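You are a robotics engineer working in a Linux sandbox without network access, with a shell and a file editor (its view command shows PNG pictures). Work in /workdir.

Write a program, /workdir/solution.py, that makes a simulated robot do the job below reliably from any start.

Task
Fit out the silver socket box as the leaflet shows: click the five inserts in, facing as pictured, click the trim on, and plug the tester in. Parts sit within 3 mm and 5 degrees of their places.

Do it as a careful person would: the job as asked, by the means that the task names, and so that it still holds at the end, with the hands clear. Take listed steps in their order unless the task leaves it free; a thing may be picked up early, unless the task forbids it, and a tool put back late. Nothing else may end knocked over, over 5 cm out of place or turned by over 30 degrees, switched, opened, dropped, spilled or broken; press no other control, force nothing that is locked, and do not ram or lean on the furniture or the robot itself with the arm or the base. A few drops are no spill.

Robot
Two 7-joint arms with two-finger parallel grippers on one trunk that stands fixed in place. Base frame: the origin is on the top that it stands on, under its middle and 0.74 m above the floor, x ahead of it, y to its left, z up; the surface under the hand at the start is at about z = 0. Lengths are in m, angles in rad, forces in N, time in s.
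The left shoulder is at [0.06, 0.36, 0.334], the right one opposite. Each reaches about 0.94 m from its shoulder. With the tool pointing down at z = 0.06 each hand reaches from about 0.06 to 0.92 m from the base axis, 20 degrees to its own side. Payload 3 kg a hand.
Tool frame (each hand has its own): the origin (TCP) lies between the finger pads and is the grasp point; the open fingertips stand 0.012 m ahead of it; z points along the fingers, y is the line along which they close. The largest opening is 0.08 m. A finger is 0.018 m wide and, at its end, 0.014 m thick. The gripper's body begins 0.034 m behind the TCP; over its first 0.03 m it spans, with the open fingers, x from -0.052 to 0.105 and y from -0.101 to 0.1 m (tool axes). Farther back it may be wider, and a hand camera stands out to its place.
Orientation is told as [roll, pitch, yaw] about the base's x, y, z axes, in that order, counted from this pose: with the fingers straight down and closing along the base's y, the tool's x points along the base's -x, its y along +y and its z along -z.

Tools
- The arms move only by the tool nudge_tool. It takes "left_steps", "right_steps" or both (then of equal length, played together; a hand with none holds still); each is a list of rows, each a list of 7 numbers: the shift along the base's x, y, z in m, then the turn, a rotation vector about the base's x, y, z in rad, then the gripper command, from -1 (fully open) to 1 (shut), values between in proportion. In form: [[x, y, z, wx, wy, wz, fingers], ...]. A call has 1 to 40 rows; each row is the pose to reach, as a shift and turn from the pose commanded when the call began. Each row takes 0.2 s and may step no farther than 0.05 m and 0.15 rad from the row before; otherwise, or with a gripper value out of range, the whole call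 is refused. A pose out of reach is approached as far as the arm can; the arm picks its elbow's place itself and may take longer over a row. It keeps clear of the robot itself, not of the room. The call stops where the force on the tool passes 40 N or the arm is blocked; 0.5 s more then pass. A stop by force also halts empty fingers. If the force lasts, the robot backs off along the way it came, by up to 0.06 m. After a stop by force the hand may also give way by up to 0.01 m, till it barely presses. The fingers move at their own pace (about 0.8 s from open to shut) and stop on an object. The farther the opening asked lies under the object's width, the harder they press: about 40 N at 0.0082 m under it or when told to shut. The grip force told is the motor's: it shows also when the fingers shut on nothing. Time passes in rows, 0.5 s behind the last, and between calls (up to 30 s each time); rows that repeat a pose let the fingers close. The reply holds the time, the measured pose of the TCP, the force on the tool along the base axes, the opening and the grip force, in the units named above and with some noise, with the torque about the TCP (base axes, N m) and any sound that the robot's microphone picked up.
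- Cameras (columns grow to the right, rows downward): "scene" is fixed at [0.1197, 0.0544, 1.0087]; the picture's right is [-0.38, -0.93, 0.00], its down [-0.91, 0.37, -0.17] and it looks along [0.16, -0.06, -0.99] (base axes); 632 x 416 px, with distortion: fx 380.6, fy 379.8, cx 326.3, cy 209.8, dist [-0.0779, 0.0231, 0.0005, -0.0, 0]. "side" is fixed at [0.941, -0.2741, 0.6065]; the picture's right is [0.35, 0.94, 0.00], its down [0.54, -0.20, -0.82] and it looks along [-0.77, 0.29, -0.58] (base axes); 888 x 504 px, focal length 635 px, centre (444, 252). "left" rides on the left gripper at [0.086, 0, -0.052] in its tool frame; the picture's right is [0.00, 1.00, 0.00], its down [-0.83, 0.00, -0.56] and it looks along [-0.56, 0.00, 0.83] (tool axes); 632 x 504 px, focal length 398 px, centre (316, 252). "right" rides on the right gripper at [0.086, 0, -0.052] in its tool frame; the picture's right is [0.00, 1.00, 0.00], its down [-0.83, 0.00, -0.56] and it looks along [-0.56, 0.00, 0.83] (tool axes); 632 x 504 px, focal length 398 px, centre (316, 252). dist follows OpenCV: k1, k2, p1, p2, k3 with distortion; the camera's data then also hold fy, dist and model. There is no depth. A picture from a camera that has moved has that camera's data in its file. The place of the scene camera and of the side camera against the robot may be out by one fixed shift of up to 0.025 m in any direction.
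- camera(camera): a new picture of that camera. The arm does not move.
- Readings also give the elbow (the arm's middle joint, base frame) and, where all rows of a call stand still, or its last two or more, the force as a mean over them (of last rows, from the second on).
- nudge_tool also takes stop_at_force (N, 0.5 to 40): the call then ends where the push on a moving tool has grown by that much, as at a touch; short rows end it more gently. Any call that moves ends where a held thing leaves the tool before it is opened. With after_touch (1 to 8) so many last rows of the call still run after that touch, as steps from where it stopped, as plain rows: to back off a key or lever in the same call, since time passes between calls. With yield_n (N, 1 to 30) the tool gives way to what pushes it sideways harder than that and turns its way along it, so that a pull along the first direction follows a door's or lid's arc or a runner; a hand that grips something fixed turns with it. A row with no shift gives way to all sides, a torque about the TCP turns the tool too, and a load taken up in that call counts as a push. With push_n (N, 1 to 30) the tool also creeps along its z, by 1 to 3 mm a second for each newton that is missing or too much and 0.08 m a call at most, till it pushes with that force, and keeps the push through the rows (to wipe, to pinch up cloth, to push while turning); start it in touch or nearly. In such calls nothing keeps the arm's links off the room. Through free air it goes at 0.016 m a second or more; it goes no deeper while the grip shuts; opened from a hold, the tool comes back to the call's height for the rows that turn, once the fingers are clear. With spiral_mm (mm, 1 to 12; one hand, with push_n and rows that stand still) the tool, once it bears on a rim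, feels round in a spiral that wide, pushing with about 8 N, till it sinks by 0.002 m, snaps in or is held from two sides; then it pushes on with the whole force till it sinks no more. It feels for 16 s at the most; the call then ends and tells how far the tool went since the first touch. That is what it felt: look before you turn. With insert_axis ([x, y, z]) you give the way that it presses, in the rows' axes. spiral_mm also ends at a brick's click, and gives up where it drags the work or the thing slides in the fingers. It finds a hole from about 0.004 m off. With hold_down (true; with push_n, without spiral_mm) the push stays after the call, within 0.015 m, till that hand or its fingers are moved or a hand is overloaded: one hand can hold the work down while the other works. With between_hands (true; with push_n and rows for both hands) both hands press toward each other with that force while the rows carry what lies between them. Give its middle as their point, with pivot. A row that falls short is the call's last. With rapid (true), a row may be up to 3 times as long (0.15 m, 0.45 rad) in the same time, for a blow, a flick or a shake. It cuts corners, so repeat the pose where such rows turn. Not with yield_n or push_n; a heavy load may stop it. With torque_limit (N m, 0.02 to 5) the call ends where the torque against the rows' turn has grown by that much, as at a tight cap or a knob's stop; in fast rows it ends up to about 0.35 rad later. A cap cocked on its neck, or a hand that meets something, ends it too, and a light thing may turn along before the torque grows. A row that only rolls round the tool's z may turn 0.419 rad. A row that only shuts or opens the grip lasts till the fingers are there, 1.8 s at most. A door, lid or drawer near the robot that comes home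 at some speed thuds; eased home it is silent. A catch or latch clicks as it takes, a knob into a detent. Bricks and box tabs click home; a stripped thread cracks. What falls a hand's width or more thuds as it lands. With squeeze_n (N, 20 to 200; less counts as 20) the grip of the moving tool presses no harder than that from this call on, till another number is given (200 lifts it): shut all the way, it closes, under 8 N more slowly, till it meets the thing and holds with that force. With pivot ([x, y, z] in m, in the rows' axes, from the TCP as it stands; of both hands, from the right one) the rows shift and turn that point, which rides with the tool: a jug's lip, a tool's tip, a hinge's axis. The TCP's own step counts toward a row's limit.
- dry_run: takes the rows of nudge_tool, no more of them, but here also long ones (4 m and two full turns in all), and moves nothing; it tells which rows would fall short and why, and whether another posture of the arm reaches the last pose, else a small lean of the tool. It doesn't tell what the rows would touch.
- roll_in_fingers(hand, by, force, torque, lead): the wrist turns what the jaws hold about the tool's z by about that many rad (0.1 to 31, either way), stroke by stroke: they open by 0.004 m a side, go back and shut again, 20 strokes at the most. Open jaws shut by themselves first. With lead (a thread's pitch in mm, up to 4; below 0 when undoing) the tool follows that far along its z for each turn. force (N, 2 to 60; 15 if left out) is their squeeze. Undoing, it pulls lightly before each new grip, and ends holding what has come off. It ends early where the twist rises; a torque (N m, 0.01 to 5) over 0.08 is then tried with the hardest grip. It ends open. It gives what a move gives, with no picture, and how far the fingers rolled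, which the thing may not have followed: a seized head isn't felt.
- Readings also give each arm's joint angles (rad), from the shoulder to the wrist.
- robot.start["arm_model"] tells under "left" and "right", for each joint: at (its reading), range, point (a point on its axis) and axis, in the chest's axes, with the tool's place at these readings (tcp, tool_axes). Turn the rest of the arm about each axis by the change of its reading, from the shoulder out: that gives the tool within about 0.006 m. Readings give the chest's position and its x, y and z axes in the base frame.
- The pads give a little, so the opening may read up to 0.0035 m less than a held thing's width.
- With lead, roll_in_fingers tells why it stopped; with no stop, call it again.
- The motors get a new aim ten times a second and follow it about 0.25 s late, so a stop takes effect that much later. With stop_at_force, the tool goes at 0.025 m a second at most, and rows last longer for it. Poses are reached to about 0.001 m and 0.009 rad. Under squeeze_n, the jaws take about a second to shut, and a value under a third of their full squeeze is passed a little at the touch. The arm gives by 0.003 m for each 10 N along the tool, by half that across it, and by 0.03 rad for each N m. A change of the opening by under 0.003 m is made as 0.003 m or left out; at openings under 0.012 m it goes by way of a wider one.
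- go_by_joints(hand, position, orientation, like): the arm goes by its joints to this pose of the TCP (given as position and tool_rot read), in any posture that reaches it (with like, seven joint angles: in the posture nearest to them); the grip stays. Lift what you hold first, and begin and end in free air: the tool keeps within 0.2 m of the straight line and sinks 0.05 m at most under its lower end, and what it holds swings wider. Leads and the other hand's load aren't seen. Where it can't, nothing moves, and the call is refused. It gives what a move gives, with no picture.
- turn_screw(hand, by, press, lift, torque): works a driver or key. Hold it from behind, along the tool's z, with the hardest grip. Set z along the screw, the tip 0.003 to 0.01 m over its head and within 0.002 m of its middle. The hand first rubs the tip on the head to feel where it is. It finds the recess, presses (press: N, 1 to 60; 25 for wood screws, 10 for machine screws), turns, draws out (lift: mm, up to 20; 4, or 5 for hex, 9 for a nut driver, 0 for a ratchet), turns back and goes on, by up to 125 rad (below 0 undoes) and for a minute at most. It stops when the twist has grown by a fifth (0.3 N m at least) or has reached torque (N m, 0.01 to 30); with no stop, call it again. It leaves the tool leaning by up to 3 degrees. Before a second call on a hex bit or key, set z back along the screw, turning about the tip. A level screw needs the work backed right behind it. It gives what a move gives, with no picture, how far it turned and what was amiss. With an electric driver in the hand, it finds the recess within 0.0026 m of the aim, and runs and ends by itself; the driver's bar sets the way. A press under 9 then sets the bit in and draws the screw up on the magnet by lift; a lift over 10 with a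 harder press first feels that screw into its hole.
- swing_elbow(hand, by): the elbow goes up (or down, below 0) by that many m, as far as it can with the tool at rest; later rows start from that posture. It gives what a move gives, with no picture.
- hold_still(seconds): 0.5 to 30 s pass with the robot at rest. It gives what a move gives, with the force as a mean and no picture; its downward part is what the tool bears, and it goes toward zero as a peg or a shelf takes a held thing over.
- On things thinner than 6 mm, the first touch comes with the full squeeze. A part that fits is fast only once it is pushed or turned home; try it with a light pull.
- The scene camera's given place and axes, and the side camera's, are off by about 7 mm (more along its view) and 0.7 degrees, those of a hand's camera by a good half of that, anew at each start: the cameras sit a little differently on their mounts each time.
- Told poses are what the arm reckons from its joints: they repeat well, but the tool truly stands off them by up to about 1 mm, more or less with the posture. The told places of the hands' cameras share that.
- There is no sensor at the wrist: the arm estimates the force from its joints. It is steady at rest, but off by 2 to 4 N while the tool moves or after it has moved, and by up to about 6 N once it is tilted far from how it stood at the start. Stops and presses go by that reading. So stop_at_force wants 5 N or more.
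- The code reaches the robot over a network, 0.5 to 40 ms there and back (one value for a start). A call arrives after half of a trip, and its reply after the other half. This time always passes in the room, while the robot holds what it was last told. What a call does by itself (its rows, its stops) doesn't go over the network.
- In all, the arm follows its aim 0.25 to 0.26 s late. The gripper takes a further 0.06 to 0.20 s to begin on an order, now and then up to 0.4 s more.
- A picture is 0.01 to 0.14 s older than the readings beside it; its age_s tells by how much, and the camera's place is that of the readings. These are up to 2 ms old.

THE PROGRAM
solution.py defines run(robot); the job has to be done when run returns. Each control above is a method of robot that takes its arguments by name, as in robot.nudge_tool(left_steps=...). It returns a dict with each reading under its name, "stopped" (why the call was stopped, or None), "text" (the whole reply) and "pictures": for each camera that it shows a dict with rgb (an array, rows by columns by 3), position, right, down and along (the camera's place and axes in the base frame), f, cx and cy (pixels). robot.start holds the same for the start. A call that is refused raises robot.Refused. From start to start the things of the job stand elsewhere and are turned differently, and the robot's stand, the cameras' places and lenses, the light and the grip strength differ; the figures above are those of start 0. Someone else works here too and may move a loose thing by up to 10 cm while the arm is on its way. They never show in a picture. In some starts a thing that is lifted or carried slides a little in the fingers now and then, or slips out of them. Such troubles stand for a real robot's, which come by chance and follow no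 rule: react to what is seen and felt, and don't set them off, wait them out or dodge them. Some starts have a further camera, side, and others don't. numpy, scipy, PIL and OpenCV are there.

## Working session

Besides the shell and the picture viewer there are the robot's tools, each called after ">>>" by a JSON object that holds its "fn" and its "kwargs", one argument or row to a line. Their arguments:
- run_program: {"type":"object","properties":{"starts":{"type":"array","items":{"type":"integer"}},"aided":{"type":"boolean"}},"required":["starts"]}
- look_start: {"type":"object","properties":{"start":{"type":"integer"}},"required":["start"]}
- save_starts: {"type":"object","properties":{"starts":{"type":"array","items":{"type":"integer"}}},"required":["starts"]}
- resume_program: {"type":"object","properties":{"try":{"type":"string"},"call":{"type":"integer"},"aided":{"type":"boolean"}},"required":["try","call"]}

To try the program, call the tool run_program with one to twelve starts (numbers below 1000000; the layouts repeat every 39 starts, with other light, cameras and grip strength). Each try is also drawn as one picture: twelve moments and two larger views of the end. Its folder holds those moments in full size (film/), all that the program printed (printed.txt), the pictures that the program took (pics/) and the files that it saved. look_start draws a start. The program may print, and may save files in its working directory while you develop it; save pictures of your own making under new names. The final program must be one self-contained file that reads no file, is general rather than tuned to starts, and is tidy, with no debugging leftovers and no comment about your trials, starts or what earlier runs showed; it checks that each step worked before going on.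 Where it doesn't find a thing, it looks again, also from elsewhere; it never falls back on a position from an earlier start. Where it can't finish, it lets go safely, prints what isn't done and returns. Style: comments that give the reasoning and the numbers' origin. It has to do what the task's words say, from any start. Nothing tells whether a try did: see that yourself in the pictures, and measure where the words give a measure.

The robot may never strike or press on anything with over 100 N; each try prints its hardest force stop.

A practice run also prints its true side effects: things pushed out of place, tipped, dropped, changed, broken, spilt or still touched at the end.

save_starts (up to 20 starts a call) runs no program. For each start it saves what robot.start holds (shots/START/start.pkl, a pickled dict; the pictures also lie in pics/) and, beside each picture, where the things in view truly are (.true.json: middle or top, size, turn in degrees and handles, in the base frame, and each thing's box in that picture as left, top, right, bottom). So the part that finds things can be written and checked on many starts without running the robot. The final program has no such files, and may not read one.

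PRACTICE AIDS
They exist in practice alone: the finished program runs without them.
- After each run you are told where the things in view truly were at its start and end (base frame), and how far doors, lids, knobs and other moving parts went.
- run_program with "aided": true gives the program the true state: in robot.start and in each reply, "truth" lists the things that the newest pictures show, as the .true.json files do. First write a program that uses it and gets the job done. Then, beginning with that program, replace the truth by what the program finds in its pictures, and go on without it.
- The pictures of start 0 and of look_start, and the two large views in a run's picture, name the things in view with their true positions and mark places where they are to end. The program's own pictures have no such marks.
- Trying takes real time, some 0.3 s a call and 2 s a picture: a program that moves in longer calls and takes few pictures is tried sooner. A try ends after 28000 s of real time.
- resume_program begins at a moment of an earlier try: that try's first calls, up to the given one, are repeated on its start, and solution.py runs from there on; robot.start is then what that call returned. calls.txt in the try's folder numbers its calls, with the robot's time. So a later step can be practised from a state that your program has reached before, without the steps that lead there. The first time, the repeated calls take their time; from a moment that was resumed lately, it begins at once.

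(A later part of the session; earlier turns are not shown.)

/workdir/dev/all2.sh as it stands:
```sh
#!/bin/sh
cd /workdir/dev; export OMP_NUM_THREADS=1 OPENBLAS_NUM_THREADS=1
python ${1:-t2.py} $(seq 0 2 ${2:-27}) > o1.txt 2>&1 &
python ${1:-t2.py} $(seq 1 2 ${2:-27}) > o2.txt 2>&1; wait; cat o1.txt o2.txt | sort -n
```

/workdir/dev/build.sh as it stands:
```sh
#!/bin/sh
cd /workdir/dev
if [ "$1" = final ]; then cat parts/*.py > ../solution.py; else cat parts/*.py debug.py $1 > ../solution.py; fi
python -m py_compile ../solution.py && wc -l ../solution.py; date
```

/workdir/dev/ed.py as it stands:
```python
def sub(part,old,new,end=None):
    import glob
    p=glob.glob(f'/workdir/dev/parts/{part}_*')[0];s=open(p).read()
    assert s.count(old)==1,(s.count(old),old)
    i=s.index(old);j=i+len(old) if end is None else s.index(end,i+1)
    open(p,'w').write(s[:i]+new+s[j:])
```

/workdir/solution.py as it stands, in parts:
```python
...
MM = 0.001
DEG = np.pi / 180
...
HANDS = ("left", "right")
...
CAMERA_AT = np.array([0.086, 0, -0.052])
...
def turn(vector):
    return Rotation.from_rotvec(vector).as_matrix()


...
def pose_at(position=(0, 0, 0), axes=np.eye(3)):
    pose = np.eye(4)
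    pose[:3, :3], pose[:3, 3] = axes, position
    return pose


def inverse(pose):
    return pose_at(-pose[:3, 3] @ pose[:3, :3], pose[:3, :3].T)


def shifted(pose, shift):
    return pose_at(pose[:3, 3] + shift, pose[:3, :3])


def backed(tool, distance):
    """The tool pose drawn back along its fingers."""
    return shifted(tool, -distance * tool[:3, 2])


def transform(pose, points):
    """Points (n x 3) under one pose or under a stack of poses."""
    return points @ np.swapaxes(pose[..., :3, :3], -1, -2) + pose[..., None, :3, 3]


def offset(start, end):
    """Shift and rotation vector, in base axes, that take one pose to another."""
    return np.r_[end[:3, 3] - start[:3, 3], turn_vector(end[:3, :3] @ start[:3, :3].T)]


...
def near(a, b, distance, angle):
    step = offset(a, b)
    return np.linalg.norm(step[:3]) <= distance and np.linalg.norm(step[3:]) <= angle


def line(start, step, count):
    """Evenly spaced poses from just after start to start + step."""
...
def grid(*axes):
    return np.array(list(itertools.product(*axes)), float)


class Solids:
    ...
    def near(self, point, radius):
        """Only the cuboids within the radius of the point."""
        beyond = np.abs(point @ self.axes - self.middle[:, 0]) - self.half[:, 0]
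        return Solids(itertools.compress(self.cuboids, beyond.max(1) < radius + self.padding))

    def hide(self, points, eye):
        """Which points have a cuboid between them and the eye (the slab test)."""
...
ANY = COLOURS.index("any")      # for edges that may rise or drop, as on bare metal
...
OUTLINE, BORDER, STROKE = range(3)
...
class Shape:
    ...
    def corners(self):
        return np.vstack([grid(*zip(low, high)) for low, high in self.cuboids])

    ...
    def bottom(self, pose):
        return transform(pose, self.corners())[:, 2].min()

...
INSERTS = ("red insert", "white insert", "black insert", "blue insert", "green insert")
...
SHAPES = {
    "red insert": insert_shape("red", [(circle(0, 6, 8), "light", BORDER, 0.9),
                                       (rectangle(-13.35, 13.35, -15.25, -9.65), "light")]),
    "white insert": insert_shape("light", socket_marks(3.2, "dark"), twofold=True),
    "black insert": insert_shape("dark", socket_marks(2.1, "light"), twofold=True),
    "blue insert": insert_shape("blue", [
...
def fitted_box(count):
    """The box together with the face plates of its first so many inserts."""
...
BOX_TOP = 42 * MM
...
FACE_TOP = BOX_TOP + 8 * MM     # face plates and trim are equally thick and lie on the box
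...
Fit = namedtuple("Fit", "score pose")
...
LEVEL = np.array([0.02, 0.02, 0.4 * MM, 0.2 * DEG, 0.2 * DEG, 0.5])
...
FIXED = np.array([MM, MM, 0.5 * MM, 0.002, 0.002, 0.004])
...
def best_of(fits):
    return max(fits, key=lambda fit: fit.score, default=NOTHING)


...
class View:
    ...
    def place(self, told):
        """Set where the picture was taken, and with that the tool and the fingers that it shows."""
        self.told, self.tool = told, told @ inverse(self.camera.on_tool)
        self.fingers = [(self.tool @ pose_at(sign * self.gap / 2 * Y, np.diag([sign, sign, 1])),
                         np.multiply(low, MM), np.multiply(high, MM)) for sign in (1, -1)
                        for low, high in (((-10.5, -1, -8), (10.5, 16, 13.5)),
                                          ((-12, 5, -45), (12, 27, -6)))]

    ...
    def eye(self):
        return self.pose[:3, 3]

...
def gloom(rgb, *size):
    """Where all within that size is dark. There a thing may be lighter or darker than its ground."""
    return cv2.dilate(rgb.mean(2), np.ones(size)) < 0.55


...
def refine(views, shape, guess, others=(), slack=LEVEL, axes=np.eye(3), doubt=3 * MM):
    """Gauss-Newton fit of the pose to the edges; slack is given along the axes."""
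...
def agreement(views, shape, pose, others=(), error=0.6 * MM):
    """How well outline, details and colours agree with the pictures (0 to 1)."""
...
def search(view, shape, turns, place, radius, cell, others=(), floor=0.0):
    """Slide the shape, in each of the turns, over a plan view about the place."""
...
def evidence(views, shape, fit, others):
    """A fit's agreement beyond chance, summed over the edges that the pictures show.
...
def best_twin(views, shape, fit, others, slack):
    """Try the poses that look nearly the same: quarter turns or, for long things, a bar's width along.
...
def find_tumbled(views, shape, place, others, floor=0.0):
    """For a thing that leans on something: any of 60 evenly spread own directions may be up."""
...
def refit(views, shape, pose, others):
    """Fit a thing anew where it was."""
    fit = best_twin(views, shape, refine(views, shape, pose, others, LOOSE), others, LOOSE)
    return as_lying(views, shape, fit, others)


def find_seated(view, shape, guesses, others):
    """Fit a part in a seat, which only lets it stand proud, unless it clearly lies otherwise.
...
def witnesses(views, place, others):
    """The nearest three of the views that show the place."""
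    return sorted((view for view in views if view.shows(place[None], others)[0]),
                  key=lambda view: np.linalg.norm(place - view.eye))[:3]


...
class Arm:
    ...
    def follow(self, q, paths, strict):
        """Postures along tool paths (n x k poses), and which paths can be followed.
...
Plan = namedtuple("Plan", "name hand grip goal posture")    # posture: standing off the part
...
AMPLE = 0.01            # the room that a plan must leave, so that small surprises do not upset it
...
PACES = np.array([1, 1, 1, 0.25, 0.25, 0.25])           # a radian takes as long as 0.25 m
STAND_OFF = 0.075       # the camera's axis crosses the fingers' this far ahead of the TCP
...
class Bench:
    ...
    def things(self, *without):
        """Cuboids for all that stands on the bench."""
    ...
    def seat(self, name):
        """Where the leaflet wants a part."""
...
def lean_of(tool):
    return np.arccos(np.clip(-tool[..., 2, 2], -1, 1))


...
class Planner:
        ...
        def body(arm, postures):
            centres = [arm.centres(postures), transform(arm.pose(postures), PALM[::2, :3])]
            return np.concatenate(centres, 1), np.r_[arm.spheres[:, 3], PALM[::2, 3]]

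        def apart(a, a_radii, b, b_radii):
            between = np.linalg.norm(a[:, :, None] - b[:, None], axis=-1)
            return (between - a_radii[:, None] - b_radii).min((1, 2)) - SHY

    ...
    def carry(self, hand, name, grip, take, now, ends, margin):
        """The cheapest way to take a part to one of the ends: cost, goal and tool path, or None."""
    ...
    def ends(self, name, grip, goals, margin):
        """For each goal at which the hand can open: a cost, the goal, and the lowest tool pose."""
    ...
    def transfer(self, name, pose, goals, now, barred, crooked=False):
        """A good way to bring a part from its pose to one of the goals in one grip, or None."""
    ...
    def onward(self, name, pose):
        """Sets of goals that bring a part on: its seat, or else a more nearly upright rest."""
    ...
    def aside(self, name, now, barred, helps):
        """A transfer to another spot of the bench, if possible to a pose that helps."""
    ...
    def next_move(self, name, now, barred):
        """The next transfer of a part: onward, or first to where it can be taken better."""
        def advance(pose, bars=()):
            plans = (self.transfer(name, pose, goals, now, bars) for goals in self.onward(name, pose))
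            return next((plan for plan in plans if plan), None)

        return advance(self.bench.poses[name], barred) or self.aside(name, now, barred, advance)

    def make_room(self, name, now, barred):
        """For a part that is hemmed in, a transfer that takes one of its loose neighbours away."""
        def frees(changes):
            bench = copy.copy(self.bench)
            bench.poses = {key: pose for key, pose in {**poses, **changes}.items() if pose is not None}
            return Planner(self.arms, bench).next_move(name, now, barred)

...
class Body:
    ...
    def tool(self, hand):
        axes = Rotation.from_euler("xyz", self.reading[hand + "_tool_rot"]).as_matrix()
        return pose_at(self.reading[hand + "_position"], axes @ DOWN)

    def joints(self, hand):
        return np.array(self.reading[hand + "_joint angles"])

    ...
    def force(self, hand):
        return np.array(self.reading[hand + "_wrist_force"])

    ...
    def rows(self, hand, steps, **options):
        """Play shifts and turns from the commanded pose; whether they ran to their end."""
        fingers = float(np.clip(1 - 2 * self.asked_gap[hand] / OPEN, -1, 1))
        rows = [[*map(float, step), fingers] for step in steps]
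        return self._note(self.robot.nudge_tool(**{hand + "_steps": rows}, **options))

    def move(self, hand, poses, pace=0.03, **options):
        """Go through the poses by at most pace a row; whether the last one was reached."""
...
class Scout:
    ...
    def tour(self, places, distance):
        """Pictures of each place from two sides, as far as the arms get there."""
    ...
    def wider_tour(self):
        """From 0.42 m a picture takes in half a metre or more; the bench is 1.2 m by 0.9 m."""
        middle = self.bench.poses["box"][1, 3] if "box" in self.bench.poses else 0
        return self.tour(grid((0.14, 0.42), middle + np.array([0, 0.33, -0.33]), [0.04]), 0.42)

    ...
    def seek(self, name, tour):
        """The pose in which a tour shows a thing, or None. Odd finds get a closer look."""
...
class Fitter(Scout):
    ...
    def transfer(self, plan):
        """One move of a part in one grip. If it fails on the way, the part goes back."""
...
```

```bash
cd /workdir/dev; cat parts/d_arm.py; sh build.sh final; awk 'length>100' ../solution.py | wc -l; awk 'length>105' ../solution.py | wc -l; awk 'length>110' ../solution.py | wc -l
cat > unused.py <<'EOF'
import ast,re,collections
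src=open('/workdir/solution.py').read();t=ast.parse(src)
loads=collections.Counter()
for n in ast.walk(t):
    if isinstance(n,ast.Name) and isinstance(n.ctx,ast.Load): loads[n.id]+=1
    if isinstance(n,ast.Attribute) and isinstance(n.ctx,ast.Load): loads[n.attr]+=1
for n in ast.walk(t):
    if isinstance(n,(ast.FunctionDef,ast.ClassDef)) and not loads[n.name] and not n.name.startswith('__'): print('unused def',n.name)
    if isinstance(n,ast.Name) and isinstance(n.ctx,ast.Store) and not loads[n.id] and n.id!='_': print('unused name',n.id,n.lineno)
    if isinstance(n,ast.Attribute) and isinstance(n.ctx,ast.Store) and not loads[n.attr]: print('unused attr',n.attr,n.lineno)
    if isinstance(n,(ast.Import,ast.ImportFrom)):
        for a in n.names:
            if not loads[a.asname or a.name]: print('unused import',a.name)
    if isinstance(n,ast.FunctionDef):
        used={m.id for m in ast.walk(n) if isinstance(m,ast.Name) and isinstance(m.ctx,ast.Load)}
        for a in n.args.args:
            if a.arg not in used and a.arg!='self': print('unused arg',n.name,a.arg)
        for m in ast.walk(n):
            if isinstance(m,ast.Name) and isinstance(m.ctx,ast.Store) and m.id not in used and m.id!='_': print('unused local',n.name,m.id)
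EOF
python unused.py; cat debug.py
```

```text
# -------------------------------------------------------------------------------------- arms

def balls(points, radius):
    points = np.reshape(points, (-1, 3))
    return np.c_[points, np.full(len(points), radius)]


# As spheres: the gripper's body (0.2 m across, from 0.034 m behind the TCP), its camera, the
# camera's strut, and the block that stands out by 0.052 m on the other side.
PALM = np.vstack([
    balls(grid([-8, 8], np.linspace(-90, 90, 11), [-48]), 15),
    balls(grid([0], np.linspace(-76, 76, 7), [-70, -92]), 30),
    balls((92, 0, -61), 22),
    balls(np.linspace((72, 0, -75), (36, 0, -95), 4), 10),
    balls(grid([-46], [-12, 0, 12], [-45, -59, -73]), 8.5)]) * MM


def finger_balls(gap):
    """Fingers are 18 mm wide, end 12 mm past the TCP 14 mm thick, and flare toward the palm."""
    one = np.vstack([balls(grid([-5.5, 0, 5.5], [3.5, 10.5], [8.5, 2, -4.5]), 4),
                     balls(grid([-5, 5], [13], [-13]), 6.5),
                     balls(grid([-5, 5], [19], [-23, -31]), 7)]) * MM
    one[:, 1] += gap / 2
    return np.vstack([one, one * [1, -1, 1, 1]])


def hand_balls(gap):
    return np.vstack([PALM, finger_balls(gap)])


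def clearance(solids, poses, spheres):
    """Least distance to the solids of spheres that ride on each of the poses."""
    return (solids.distance(transform(poses, spheres[:, :3])) - spheres[:, 3]).min(-1)


class Arm:
    """Kinematics and bulk of one arm. Methods take stacks of postures (n x 7)."""

    def __init__(self, model, chest):
        self.zero = np.array(model["at"])
        self.low, self.high = np.array(model["range"]).T
        self.points = transform(chest, np.array(model["point"]))
        self.axes = unit(np.array(model["axis"]) @ chest[:3, :3].T)
        self.tool = chest @ pose_at(model["tcp"],
                                    turn(turn_vector(np.array(model["tool_axes"]).T)))
        self.twists = np.zeros((7, 4, 4))
        self.twists[:, :3, :3] = np.cross(np.eye(3), self.axes[:, None])
        self.twists[:, :3, 3] = np.cross(self.points, self.axes)
        self.shoulder = shoulder = self.points[1]
        upper, elbow, wrist, flange = self.points[[2, 3, 4, 6]]
        # The links of this kind of arm are tubes of about 0.06 m radius; the forearm runs out
        # into a thinner bar 0.08 m to one side of the wrist, mirrored between the two arms.
        forearm = self.axes[4] * np.sign(self.axes[4] @ (wrist - elbow))
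        back, aside = -self.tool[:3, 2], -np.sign(shoulder[1]) * self.axes[5]
        parts = [
            (0, 0.065, [shoulder + s * self.axes[1] for s in (-0.065, 0, 0.065)]),
            (0, 0.065, [shoulder - 0.07 * Z]),
            (0, 0.048, [shoulder - s * Z for s in (0.13, 0.17, 0.21, 0.25)]),
            (1, 0.065, [shoulder + s * (upper - shoulder) for s in (0.3, 0.5, 0.7, 0.9)]),
            (2, 0.062, [elbow + s * self.axes[3] for s in (-0.055, 0, 0.055)]),
            (4, 0.06, [wrist - s * forearm for s in (0.32, 0.26, 0.2)]),
            (4, 0.036, [wrist - s * forearm + 0.075 * aside for s in (0.16, 0.11, 0.06)]),
            (4, 0.05, [wrist + s * aside for s in (0, 0.04, 0.08)]),
            (5, 0.048, [flange + s * back for s in (0.03, 0.07, 0.11, 0.15)])]
        self.link = np.array([link for link, _, points in parts for _ in points])
        self.spheres = np.vstack([balls(points, radius) for _, radius, points in parts])

    def frames(self, q):
        angle = (q - self.zero)[..., None, None]
        frames = (np.eye(4) + np.sin(angle) * self.twists
                  + (1 - np.cos(angle)) * (self.twists @ self.twists))
        for j in range(1, 7):
            frames[..., j, :, :] = frames[..., j - 1, :, :] @ frames[..., j, :, :]
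        return frames

    def pose(self, q):
        return self.frames(q)[..., 6, :, :] @ self.tool

    def centres(self, q):
        frames = self.frames(q)[..., self.link, :, :]
        return transform(frames, self.spheres[:, None, :3])[..., 0, :]

    def room(self, q):
        """The angle left to the nearest joint stop."""
        return np.minimum(q - self.low, self.high - q).min(-1)

    def _linearise(self, q, goals):
        frames = self.frames(q)
        tool = frames[:, 6] @ self.tool
        axes = (frames[..., :3, :3] @ self.axes[..., None])[..., 0]
        levers = tool[:, None, :3, 3] - transform(frames, self.points[:, None])[..., 0, :]
        columns = np.concatenate([np.cross(axes, levers), axes], -1)
        jacobian = columns.swapaxes(1, 2)
        error = np.c_[goals[:, :3, 3] - tool[:, :3, 3],
                      turn_vector(goals[:, :3, :3] @ tool[:, :3, :3].swapaxes(1, 2))]
        return jacobian, columns @ np.linalg.inv(jacobian @ columns + 1e-4 * np.eye(6)), error

    def solve(self, seeds, goals):
        """Postures for the goals, eased off the joint stops, and which of them get there."""
        q = seeds.copy()
        for round_ in range(36):
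            jacobian, solver, error = self._linearise(q, goals)
            ease = (np.clip(q, self.low + 0.3, self.high - 0.3) - q)[..., None] * (round_ < 30)
            step = (ease + solver @ (error[..., None] - jacobian @ ease))[..., 0]
            step /= np.maximum(1, np.abs(step).max(1, keepdims=True) / 0.4)
            q = np.clip(q + step, self.low, self.high)
        return q, np.abs(error).max(1) < MM

    def follow(self, q, paths, strict):
        """Postures along tool paths (n x k poses), and which paths can be followed.

        Like nudge_tool, it moves the joints by as little as it can. Near a singular posture they
        race all the same, which a strict test allows less than a lenient one."""
        q, postures, good = np.broadcast_to(q, (len(paths), 7)), [], np.ones(len(paths), bool)
        for goals in paths.swapaxes(0, 1):
            before = q
            for _ in range(2):
                _, solver, error = self._linearise(q, goals)
                q = q + np.clip((solver @ error[..., None])[..., 0], -0.5, 0.5)
            good &= (np.abs(error).max(1) < 0.03) & (self.room(q) > 0)
            good &= np.abs(q - before).max(1) < (0.45 if strict else 0.75)
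            postures.append(q)
        return np.stack(postures, 1), good


def looking(target, distance, yaw=0.0, slant=0.0):
    """The tool pose whose camera looks at the target, slant away from straight down."""
    axes = turn(yaw * Z) @ turn((np.arccos(CAMERA_ALONG[2]) - slant) * Y) @ DOWN
    return pose_at(target - axes @ (CAMERA_AT + distance * CAMERA_ALONG), axes)


2138 ../solution.py
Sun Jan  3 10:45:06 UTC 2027
45
11
0
unused def run


# ---- DEBUG ONLY
import time as _time, traceback as _tb, pickle as _pk
np.set_printoptions(precision=1,suppress=True,linewidth=220)
_LOG=open('log.txt','w');_S={'n':0,'truth':{}}
def _log(*a): print(*a,file=_LOG,flush=True)
def _p(T): return None if T is None else np.r_[T[:3,3]*1000,Rotation.from_matrix(T[:3,:3]).as_euler('xyz')/DEG]
def _o(a,b): return offset(a,b)*np.repeat([1000,1/DEG],3)
class _Spy:
    def __init__(s,r):
        s.r=r;s.start=dict(r.start);s.Refused=r.Refused
        if not all(h in s.start['pictures'] for h in HANDS):
            s.start.update(r.hold_still(seconds=.5));s.start['pictures']={h:r.camera(camera=h)['pictures'][h] for h in HANDS}
    def __getattr__(s,k):
        def f(**kw):
            try: r=getattr(s.r,k)(**kw)
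            except s.r.Refused as e: _log('   REFUSED',k,e,kw.get('like'),_S['f'].body.joints(kw.get('hand','left')).tolist());raise
            _S['n']+=1
            h=kw.get('hand') or kw.get('camera') or ('left' if 'left_steps' in kw else 'right')
            if k in('camera','dry_run'): _log('  #%d'%_S['n'],k,h)
            else: _log('  #%d t%.0f'%(_S['n'],r['t']),k[:5],h[0],np.array(r[h+'_position'])*1000,np.array(r[h+'_tool_rot'])/DEG,'F',np.array(r[h+'_wrist_force']),'gap %.1f'%(r[h+'_finger_gap']*1000),r['stopped'] or '',('HEARD '+r['heard']) if 'heard' in r else '', ('dq %.2f'%np.abs(np.array(kw['like'])-r[h+'_joint angles']).max()) if 'like' in kw else '')
            for t in r.get('truth',[]):
                old=_S['truth'].get(t['name']);new=(*t['centre'],t['yaw'],t['tilt'])
                if old!=new: _log('       true',t['name'],new)
                _S['truth'][t['name']]=new
            return r
        return f
def _wrap(owner,name,show):
    old=getattr(owner,name) if owner else globals()[name]
    def f(*a,**k):
        t=_time.process_time();r=old(*a,**k);_log(name,show(r,*a),'(%.1fs)'%(_time.process_time()-t));return r
    setattr(owner,name,f) if owner else globals().__setitem__(name,f)
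_nm=lambda sh:[k for k,v in [*SHAPES.items(),*HELD.items()] if v is sh][0]
_wrap(None,'find',lambda r,n,v,o:f'{n} {r.score:.2f} {_p(r.pose)}')
_wrap(None,'find_fallen',lambda r,n,v,o:f'{n} {len(v)} '+' | '.join(f'{f.score:.0f} {_p(f.pose)}' for f in distinct(r,3)))
_wrap(None,'refit',lambda r,v,sh,p,o:f'{_nm(sh)} {r.score:.2f} {_p(r.pose)} d{_o(p,r.pose)}')
_wrap(None,'find_seated',lambda r,v,sh,p,o:f'{_nm(sh)} {r.score:.2f} {_p(r.pose)} d{_o(p[0],r.pose) if len(p) else 0}')
_wrap(None,'find_held',lambda r,v,sh,h,o,m:f'{_nm(sh)} {r.score:.2f} d{_o(inverse(h),inverse(v.tool)@r.pose)}')
_wrap(None,'confirm',lambda r,v,sh,p,o:f'{_nm(sh)} {len(v)} {_p(r)}')
_wrap(None,'find_leaflet',lambda r,v:f'{r.score:.2f} {_p(r.pose)}')
_wrap(None,'calibrate',lambda r,v,b:f'{len(v)} {r.score:.2f} {_p(r.pose)} mount {_p(v[0].camera.mount)}')
for _k in('next_move','make_room'): _wrap(Planner,_k,lambda r,s,n,*a:f'{n} '+('NONE' if r is None else f'{r.hand} take {_p(s.bench.poses[getattr(r,"name",n)]@r.grip.hold)} goal {_p(r.goal.pose)} slack {r.goal.slack} open {r.grip.opening:.3f}'))
_wrap(Fitter,'box_in',lambda r,s,v,g,n,*a:f'{_o(s.bench.seat(n),r@inverse(s.bench.poses["box"])@s.bench.seat(n))}')
_pic=Body.picture
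def _picture(s,h):
    v=_pic(s,h);_S.setdefault('views',[]).append((_S['n'],h,v.tool,s.gap(h),v.camera.mount,v.camera.grey,dict(_S['f'].bench.poses),_S['f'].bench.leaflet,_S['f'].bench.rest,list(_S['f'].fitted),{k:s.joints(k) for k in HANDS}));return v
Body.picture=_picture
_init=Fitter.__init__
def _i(s,r): _init(s,r);_S['f']=s
Fitter.__init__=_i
_ti=Trouble.__init__
def _t(s,*a): _ti(s,*a);_log('TROUBLE',*a)
Trouble.__init__=_t
_fit=Fitter.fit
def _f(s,n): _log('=====',n);return _fit(s,n)
Fitter.fit=_f
_run=run
def run(robot):
    try: _run(_Spy(robot))
    except Exception: _log(_tb.format_exc());raise
    finally: _pk.dump(_S.get('views'),open('views.pkl','wb'))
```

```bash
cd /workdir/dev; for f in parts/*.py; do awk -v f=$(basename $f | cut -c1) 'length>100{print f":"NR":"$0}' $f; done
```

```text
b:235:           "trim": MM * grid((-104, 104), [0], [-4]), "tester": MM * grid((-9.5, 9.5), [0], [-37.5])}
c:30:    """A hand camera: its told pose on the tool, its error on its mount, its colour for the bench."""
c:139:    """Where all within that size is dark. There a thing may be lighter or darker than its ground."""
c:166:    either = (edges["colour"] == ANY)[:, None] | (edges["kind"] == OUTLINE)[:, None] & gloom(profile, 1, 11)
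c:323:    plan = cv2.blur(np.nan_to_num(plan), (9, 9)) - 0.6 * cv2.blur(np.nan_to_num(plan, nan=0.5), (25, 25))
c:345:    """Try the poses that look nearly the same: quarter turns or, for long things, a bar's width along.
c:347:    The trim may also have one side on its rest and one on the bench, which rolls it by 13 degrees."""
c:399:    return refit(views, shape, max(fits, key=lambda f: evidence(views, shape, f, others)).pose, others)
c:406:                   for fit in sorted(search(view, shape, turns, (0.33, 0), 0.33, 3 * MM, others, floor),
c:439:    fits = search(view, shape, [guess[:3, :3]], guess[:3, 3], 0.02, 1.5 * MM, others, shape.bottom(guess))
c:454:        return best_of(Fit(agreement([view], shape, pose, others, 1.2 * MM), pose) for _, pose in fits)
c:517:        fits = [refit([view], shape, fit.pose, others) for view in views for floor in (0, 0.025, 0.05)
c:521:        for floor, colours in itertools.product((0, BOX_TOP), mixes if name in INSERTS else mixes[:1]):
c:526:                    fits.append(find_tumbled(witnesses(views, place, others), shape, place, others, floor))
e:33:                       (pose_at(0.1 * Z, turn(-10 * DEG * Y)), (-0.02, -0.017, 0), (0.02, 0.017, 1))]
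e:130:        middles = grid((0, 6, -6), (top - 4, top - 12)) @ np.array([np.cross(axis, upright), upright])
e:171:    slants = [0 * X, *(length * turn(k * np.pi / 4 * Z) @ X for length in (0.03, 0.08) for k in range(8))]
e:172:    return np.array([[tool, free, *line(free, np.r_[rise + slant, 0, 0, 0], 5)] for slant in slants])
e:186:            legs = np.diff(stops, axis=0) * PACES[:4] * [1, 1, 1, np.hypot(yaw, np.linalg.norm(tip))]
e:306:        part = transform(inverse(grip.hold), np.vstack([shape.corners(), shape.edges["point"][::3]]))
e:318:        cost = np.linalg.norm(paths[:, -1, :2, 3] - take[:2, 3], axis=1) - 4 * np.minimum(spare, 0.02)
e:334:            down = [*line(over, offset(over, release), 2), backed(release, 0.03), backed(release, 0.06)]
e:373:        tools = np.array([[shifted(goal.pose @ grip.hold, rise * Z) for rise in rises] for goal in goals])
e:377:        return [(goal.cost + 3 * lean_of(row[0]) ** 2 + 20 * rises[ok.argmax()], goal, row[ok.argmax()])
e:389:            ends = [sorted(((end[0] + np.linalg.norm(offset(take, end[2]) * PACES), end) for end in some),
e:391:            stances = [stance for hand in HANDS for stance in self.stances(hand, takes, now[hand], STAND_OFF)
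e:396:                if sum(hand == h and np.abs(there - q).max() < 0.15 for h, q in tried) >= 2 - bool(found):
e:400:                way = self.carry(hand, name, grip, takes[k], there, [end for _, end in ends[k]], AMPLE)
e:402:                    found.append((cost + grip.cost + way[0], Plan(name, hand, grip, way[1], posture)))
e:451:            plans = (self.transfer(name, pose, goals, now, bars) for goals in self.onward(name, pose))
e:460:            bench.poses = {key: pose for key, pose in {**poses, **changes}.items() if pose is not None}
e:469:                if plan := self.aside(other, now, barred, lambda pose: frees({**gone, other: pose})):
f:66:            if not (self.rows(hand, steps, **options) and near(self.tool(hand), way[0], 4 * MM, 2 * DEG)):
f:84:        return self.move(hand, [shifted(tool, (height - tool[2, 3]) * Z)], pace, stop_at_force=force)
g:40:        # Short legs leave the robot no choice of another way; where it refuses, shorter ones follow.
g:79:            tools = [t for t in tools if not tall.hide(place[None], transform(t, CAMERA_AT[None])[0])]
g:121:        """Calibrate on up to four views, at least 50 degrees apart. Gives the box as they show it."""
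g:142:            pose = None if last is None else self.seek(name, self.tour([np.r_[last[:2, 3], 0.04]], 0.3))
g:177:                if evidence([view], shape, other, others) > evidence([view], shape, fit, others) + 4:
g:223:        plan = self.planner.next_move(name, now, barred) or self.planner.make_room(name, now, barred)
g:253:            task = hand, name, grip, body.tool(hand), body.joints(hand), [self.end(name, grip, plan.goal)]
g:332:        return refine([view], fitted_box(len(self.fitted)), guess, around, FIXED, doubt=3.5 * MM).pose
g:422:        distance, yaws = (0.24, (90, -90, 60, -60, 30, -30)) if name == "trim" else (0.17, range(0, 360, 45))
g:429:        way, limit = body.tool(hand)[2, 3] - home[2, 3] + force * 0.5 * MM, body.force(hand)[2] + force
g:452:        fit = find_seated(view, SHAPES[name], (bench.seat(name), bench.poses[name]), bench.things(name))
```

```bash
cd /workdir/dev; cat > e.py <<'EOF'
from ed import sub
sub('b','''"trim": MM * grid((-104, 104), [0], [-4]), "tester": MM''','''"trim": MM * grid((-104, 104), [0], [-4]),
           "tester": MM''')
sub('c','''"""A hand camera: its told pose on the tool, its error on its mount, its colour for the bench."""''','''"""A hand camera: its told pose on the tool, its mount's error, its colour for the bench."""''')
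sub('c','''"""Where all within that size is dark. There a thing may be lighter or darker than its ground."""''','''"""Where all within that size is dark, so a thing may be lighter or darker than its ground."""''')
sub('c','''    either = (edges["colour"] == ANY)[:, None] | (edges["kind"] == OUTLINE)[:, None] & gloom(profile, 1, 11)''','''    either = ((edges["colour"] == ANY)[:, None]
              | (edges["kind"] == OUTLINE)[:, None] & gloom(profile, 1, 11))''')
sub('c','''    plan = cv2.blur(np.nan_to_num(plan), (9, 9)) - 0.6 * cv2.blur(np.nan_to_num(plan, nan=0.5), (25, 25))''','''    plan = (cv2.blur(np.nan_to_num(plan), (9, 9))
            - 0.6 * cv2.blur(np.nan_to_num(plan, nan=0.5), (25, 25)))''')
sub('c','''    """Try the poses that look nearly the same: quarter''','''    """Try the poses that look nearly the same: quarter turns, or a long thing moved by a crossbar.

    The trim may also lie with one side on its rest and one on the bench, rolled by 13 degrees."""
''',end='    upright = np.eye(3)[np.abs(fit.pose')
sub('c','''    return refit(views, shape, max(fits, key=lambda f: evidence(views, shape, f, others)).pose, others)''','''    fit = max(fits, key=lambda f: evidence(views, shape, f, others))
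    return refit(views, shape, fit.pose, others)''')
sub('c','''    return best_of(best_twin([view], shape, refine([view], shape, fit.pose, others, doubt=6 * MM),''','''    fits = []
    for view in views:
        guesses = search(view, shape, turns, (0.33, 0), 0.33, 3 * MM, others, floor)
        for _, guess in sorted(guesses, key=lambda fit: -fit.score)[:3]:
            fit = refine([view], shape, guess, others, doubt=6 * MM)
            fits.append(best_twin([view], shape, fit, others, LEVEL))
    return best_of(fits)


''',end='def find_leaflet')
sub('c','''    fits = search(view, shape, [guess[:3, :3]], guess[:3, 3], 0.02, 1.5 * MM, others, shape.bottom(guess))''','''    floor = shape.bottom(guess)
    fits = search(view, shape, [guess[:3, :3]], guess[:3, 3], 0.02, 1.5 * MM, others, floor)''')
sub('c','''        return best_of(Fit(agreement([view], shape, pose, others, 1.2 * MM), pose) for _, pose in fits)''','''        return best_of(Fit(agreement([view], shape, pose, others, 1.2 * MM), pose)
                       for _, pose in fits)''')
sub('c','''        fits = [refit([view], shape, fit.pose, others) for view in views for floor in (0, 0.025, 0.05)''','''        fits = [refit([view], shape, fit.pose, others)
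                for view in views for floor in (0, FACE_TOP / 2, FACE_TOP)''')
sub('c','''        mixes = [shape.colour], ["dark"], [shape.colour, "dark"]
        for floor, colours in itertools.product((0, BOX_TOP), mixes if name in INSERTS else mixes[:1]):''','''        mixes = [[shape.colour]] + [["dark"], [shape.colour, "dark"]] * (name in INSERTS)
        for floor, colours in itertools.product((0, BOX_TOP), mixes):''')
sub('c','''                    fits.append(find_tumbled(witnesses(views, place, others), shape, place, others, floor))''','''                    close = witnesses(views, place, others)
                    fits.append(find_tumbled(close, shape, place, others, floor))''')
sub('e','''        self.trunk += [(base, (-0.11, -0.025, 0.088), (0.074, 0.025, 0.108)),
                       (pose_at(0.1 * Z, turn(-10 * DEG * Y)), (-0.02, -0.017, 0), (0.02, 0.017, 1))]''','''        pole = pose_at(0.1 * Z, turn(-10 * DEG * Y))
        self.trunk += [(base, (-0.11, -0.025, 0.088), (0.074, 0.025, 0.108)),
                       (pole, (-0.02, -0.017, 0), (0.02, 0.017, 1))]''')
sub('e','''        middles = grid((0, 6, -6), (top - 4, top - 12)) @ np.array([np.cross(axis, upright), upright])''','''        middles = grid((0, 6, -6), (top - 4, top - 12)) @ [np.cross(axis, upright), upright]''')
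sub('e','''    slants = [0 * X, *(length''','''    ways = [turn(k * np.pi / 4 * Z) @ X for k in range(8)]
    slants = [0 * X, *(length * way for length in (0.03, 0.08) for way in ways)]
    return np.array([[tool, free, *line(free, np.r_[rise + slant, 0, 0, 0], 5)]
                     for slant in slants])


''',end='def routes')
sub('e','''            legs = np.diff(stops, axis=0) * PACES[:4] * [1, 1, 1, np.hypot(yaw, np.linalg.norm(tip))]''','''            legs = np.diff(stops, axis=0) * PACES[:4] * [1, 1, 1, np.linalg.norm([yaw, *tip])]''')
sub('e','''        part = transform(inverse(grip.hold), np.vstack([shape.corners(), shape.edges["point"][::3]]))''','''        outline = np.vstack([shape.corners(), shape.edges["point"][::3]])
        part = transform(inverse(grip.hold), outline)''')
sub('e','''        cost = np.linalg.norm(paths[:, -1, :2, 3] - take[:2, 3], axis=1) - 4 * np.minimum(spare, 0.02)
        for k in np.argsort(cost):''','''        slant = np.linalg.norm(paths[:, -1, :2, 3] - take[:2, 3], axis=1)
        for k in np.argsort(slant - 4 * np.minimum(spare, 0.02)):''')
sub('e','''            down = [*line(over, offset(over, release), 2), backed(release, 0.03), backed(release, 0.06)]''','''            down = [*line(over, offset(over, release), 2),
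                    backed(release, 0.03), backed(release, 0.06)]''')
sub('e','''        tools = np.array([[shifted(goal.pose @ grip.hold, rise * Z) for rise in rises] for goal in goals])''','''        tools = np.array([[shifted(goal.pose @ grip.hold, rise * Z) for rise in rises]
                          for goal in goals])''')
sub('e','''        return [(goal.cost + 3 * lean_of(row[0]) ** 2 + 20 * rises[ok.argmax()], goal, row[ok.argmax()])
                for goal, row, ok in zip(goals, tools, free) if ok.any()]''','''        return [(goal.cost + 3 * lean_of(row[0]) ** 2 + 20 * rises[k], goal, row[k])
                for goal, row, k, ok in zip(goals, tools, free.argmax(1), free.any(1)) if ok]''')
sub('e','''            ends = [sorted(((end[0]''','''            ends = [sorted(((end[0] + np.linalg.norm(offset(take, end[2]) * PACES), end)
                            for end in some), key=lambda pair: pair[0])[:8]
                    for take, (_, some) in zip(takes, batch)]
            stances = [stance for hand in HANDS
                       for stance in self.stances(hand, takes, now[hand], STAND_OFF)
''',end='                       if not any(hand == other')
sub('e','''                if sum(hand == h and np.abs(there - q).max() < 0.15 for h, q in tried) >= 2 - bool(found):
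                    continue
                tried.append((hand, there))
                grip = batch[k][0]
                way = self.carry(hand, name, grip, takes[k], there, [end for _, end in ends[k]], AMPLE)
                if way:
                    found.append((cost + grip.cost + way[0], Plan(name, hand, grip, way[1], posture)))''','''                alike = sum(hand == h and np.abs(there - q).max() < 0.15 for h, q in tried)
                if alike >= (1 if found else 2):
                    continue
                tried.append((hand, there))
                grip, nearest = batch[k][0], [end for _, end in ends[k]]
                if way := self.carry(hand, name, grip, takes[k], there, nearest, AMPLE):
                    plan = Plan(name, hand, grip, way[1], posture)
                    found.append((cost + grip.cost + way[0], plan))''')
sub('e','''            plans = (self.transfer(name, pose, goals, now, bars) for goals in self.onward(name, pose))''','''            plans = (self.transfer(name, pose, goals, now, bars)
                     for goals in self.onward(name, pose))''')
sub('e','''            bench.poses = {key: pose for key, pose in {**poses, **changes}.items() if pose is not None}''','''            bench.poses = {key: pose for key, pose in {**poses, **changes}.items()
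                           if pose is not None}''')
sub('e','''                if plan := self.aside(other, now, barred, lambda pose: frees({**gone, other: pose})):''','''                plan = self.aside(other, now, barred, lambda pose: frees({**gone, other: pose}))
                if plan:''')
sub('f','''            if not (self.rows(hand, steps, **options) and near(self.tool(hand), way[0], 4 * MM, 2 * DEG)):''','''            if not (self.rows(hand, steps, **options)
                    and near(self.tool(hand), way[0], 4 * MM, 2 * DEG)):''')
sub('f','''        return self.move(hand, [shifted(tool, (height - tool[2, 3]) * Z)], pace, stop_at_force=force)''','''        end = shifted(tool, (height - tool[2, 3]) * Z)
        return self.move(hand, [end], pace, stop_at_force=force)''')
sub('g','''# Short legs leave the robot no choice of another way; where it refuses, shorter ones follow.''','''# Short legs leave the robot no choice of way; where it refuses, shorter ones follow.''')
sub('g','''            tools = [t for t in tools if not tall.hide(place[None], transform(t, CAMERA_AT[None])[0])]''','''            tools = [tool for tool in tools
                     if not tall.hide(place[None], transform(tool, CAMERA_AT[None])[0])]''')
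sub('g','''"""Calibrate on up to four views, at least 50 degrees apart. Gives the box as they show it."""''','''"""Calibrate on up to four views, at least 50 degrees apart. Gives the box as seen."""''')
sub('g','''            pose = None if last is None else self.seek(name, self.tour([np.r_[last[:2, 3], 0.04]], 0.3))
            pose = self.seek(name, self.wider_tour()) if pose is None else pose''','''            about = [] if last is None else [np.r_[last[:2, 3], 0.04]]
            pose = self.seek(name, self.tour(about, 0.3))
            if pose is None:
                pose = self.seek(name, self.wider_tour())''')
sub('g','''                if evidence([view], shape, other, others) > evidence([view], shape, fit, others) + 4:
                    fit = other''','''                fit = max(fit, other,
                          key=lambda f: evidence([view], shape, f, others) - 4 * (f is other))''')
sub('g','''        plan = self.planner.next_move(name, now, barred) or self.planner.make_room(name, now, barred)''','''        plan = (self.planner.next_move(name, now, barred)
                or self.planner.make_room(name, now, barred))''')
sub('g','''            task = hand, name, grip, body.tool(hand), body.joints(hand), [self.end(name, grip, plan.goal)]''','''            ends = [self.end(name, grip, plan.goal)]
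            task = hand, name, grip, body.tool(hand), body.joints(hand), ends''')
sub('g','''        return refine([view], fitted_box(len(self.fitted)), guess, around, FIXED, doubt=3.5 * MM).pose''','''        shape = fitted_box(len(self.fitted))
        return refine([view], shape, guess, around, FIXED, doubt=3.5 * MM).pose''')
sub('g','''        # The trim shows whole only along its length.
        distance, yaws = (0.24, (90, -90, 60, -60, 30, -30)) if name == "trim" else (0.17, range(0, 360, 45))''','''        distance, yaws = 0.17, range(0, 360, 45)
        if name == "trim":      # it shows whole only along its length
            distance, yaws = 0.24, (90, -90, 60, -60, 30, -30)''')
sub('g','''        way, limit = body.tool(hand)[2, 3] - home[2, 3] + force * 0.5 * MM, body.force(hand)[2] + force''','''        way = body.tool(hand)[2, 3] - home[2, 3] + force * 0.5 * MM
        limit = body.force(hand)[2] + force''')
sub('g','''        fit = find_seated(view, SHAPES[name], (bench.seat(name), bench.poses[name]), bench.things(name))''','''        guesses = bench.seat(name), bench.poses[name]
        fit = find_seated(view, SHAPES[name], guesses, bench.things(name))''')
EOF
python e.py; sh build.sh final; awk 'length>100' ../solution.py; python unused.py; sh build.sh; time timeout 500 sh all2.sh t2.py 7 | cut -c1-220
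```

```text
2172 ../solution.py
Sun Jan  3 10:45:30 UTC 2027
unused def run
2234 ../solution.py
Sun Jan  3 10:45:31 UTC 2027
0 red :r0/0  whit:l0/0  blac:l15/15+  blue:r0/0+  gree:r15/15  trim:r0/0  test:r0/0 r45/45  10s
1 red :r0/0  whit:r0/0  blac:l15/15  blue:r0/0+  gree:r0/0  trim:r0/0  test:r45/45  5s
2 red :l15/15+  whit:r0/0+  blac:r25/25  blue:r0/0  gree:r0/0  trim:l0/0  test:l35/55  7s
3 red :l0/0  whit:r0/0+  blac:l15/15  blue:r0/0  gree:l0/0  trim:l0/0tight  test:l45/45  6s
4 red :r0/0  whit:r15/15  blac:l15/15+  blue:r0/0+  gree:r0/0  trim:r0/0  test:l0/0 l35/55+  10s
5 red :r15/15  whit:r25/25+  blac:r0/0  blue:r0/0+  gree:r15/15+  trim:r0/0  test:r35/35 l25/65  10s
6 red :l0/0+  whit:r0/0  blac:r25/25  blue:r0/0  gree:l0/0  trim:r0/0  test:l15/15 r45/45  8s
7 red :r15/15  whit:r0/0++  blac:l15/15  blue:r0/0+  gree:r0/0  trim:r0/0  test:r45/45  7s
real	0m35.763s
user	1m1.767s
sys	0m0.883s
```

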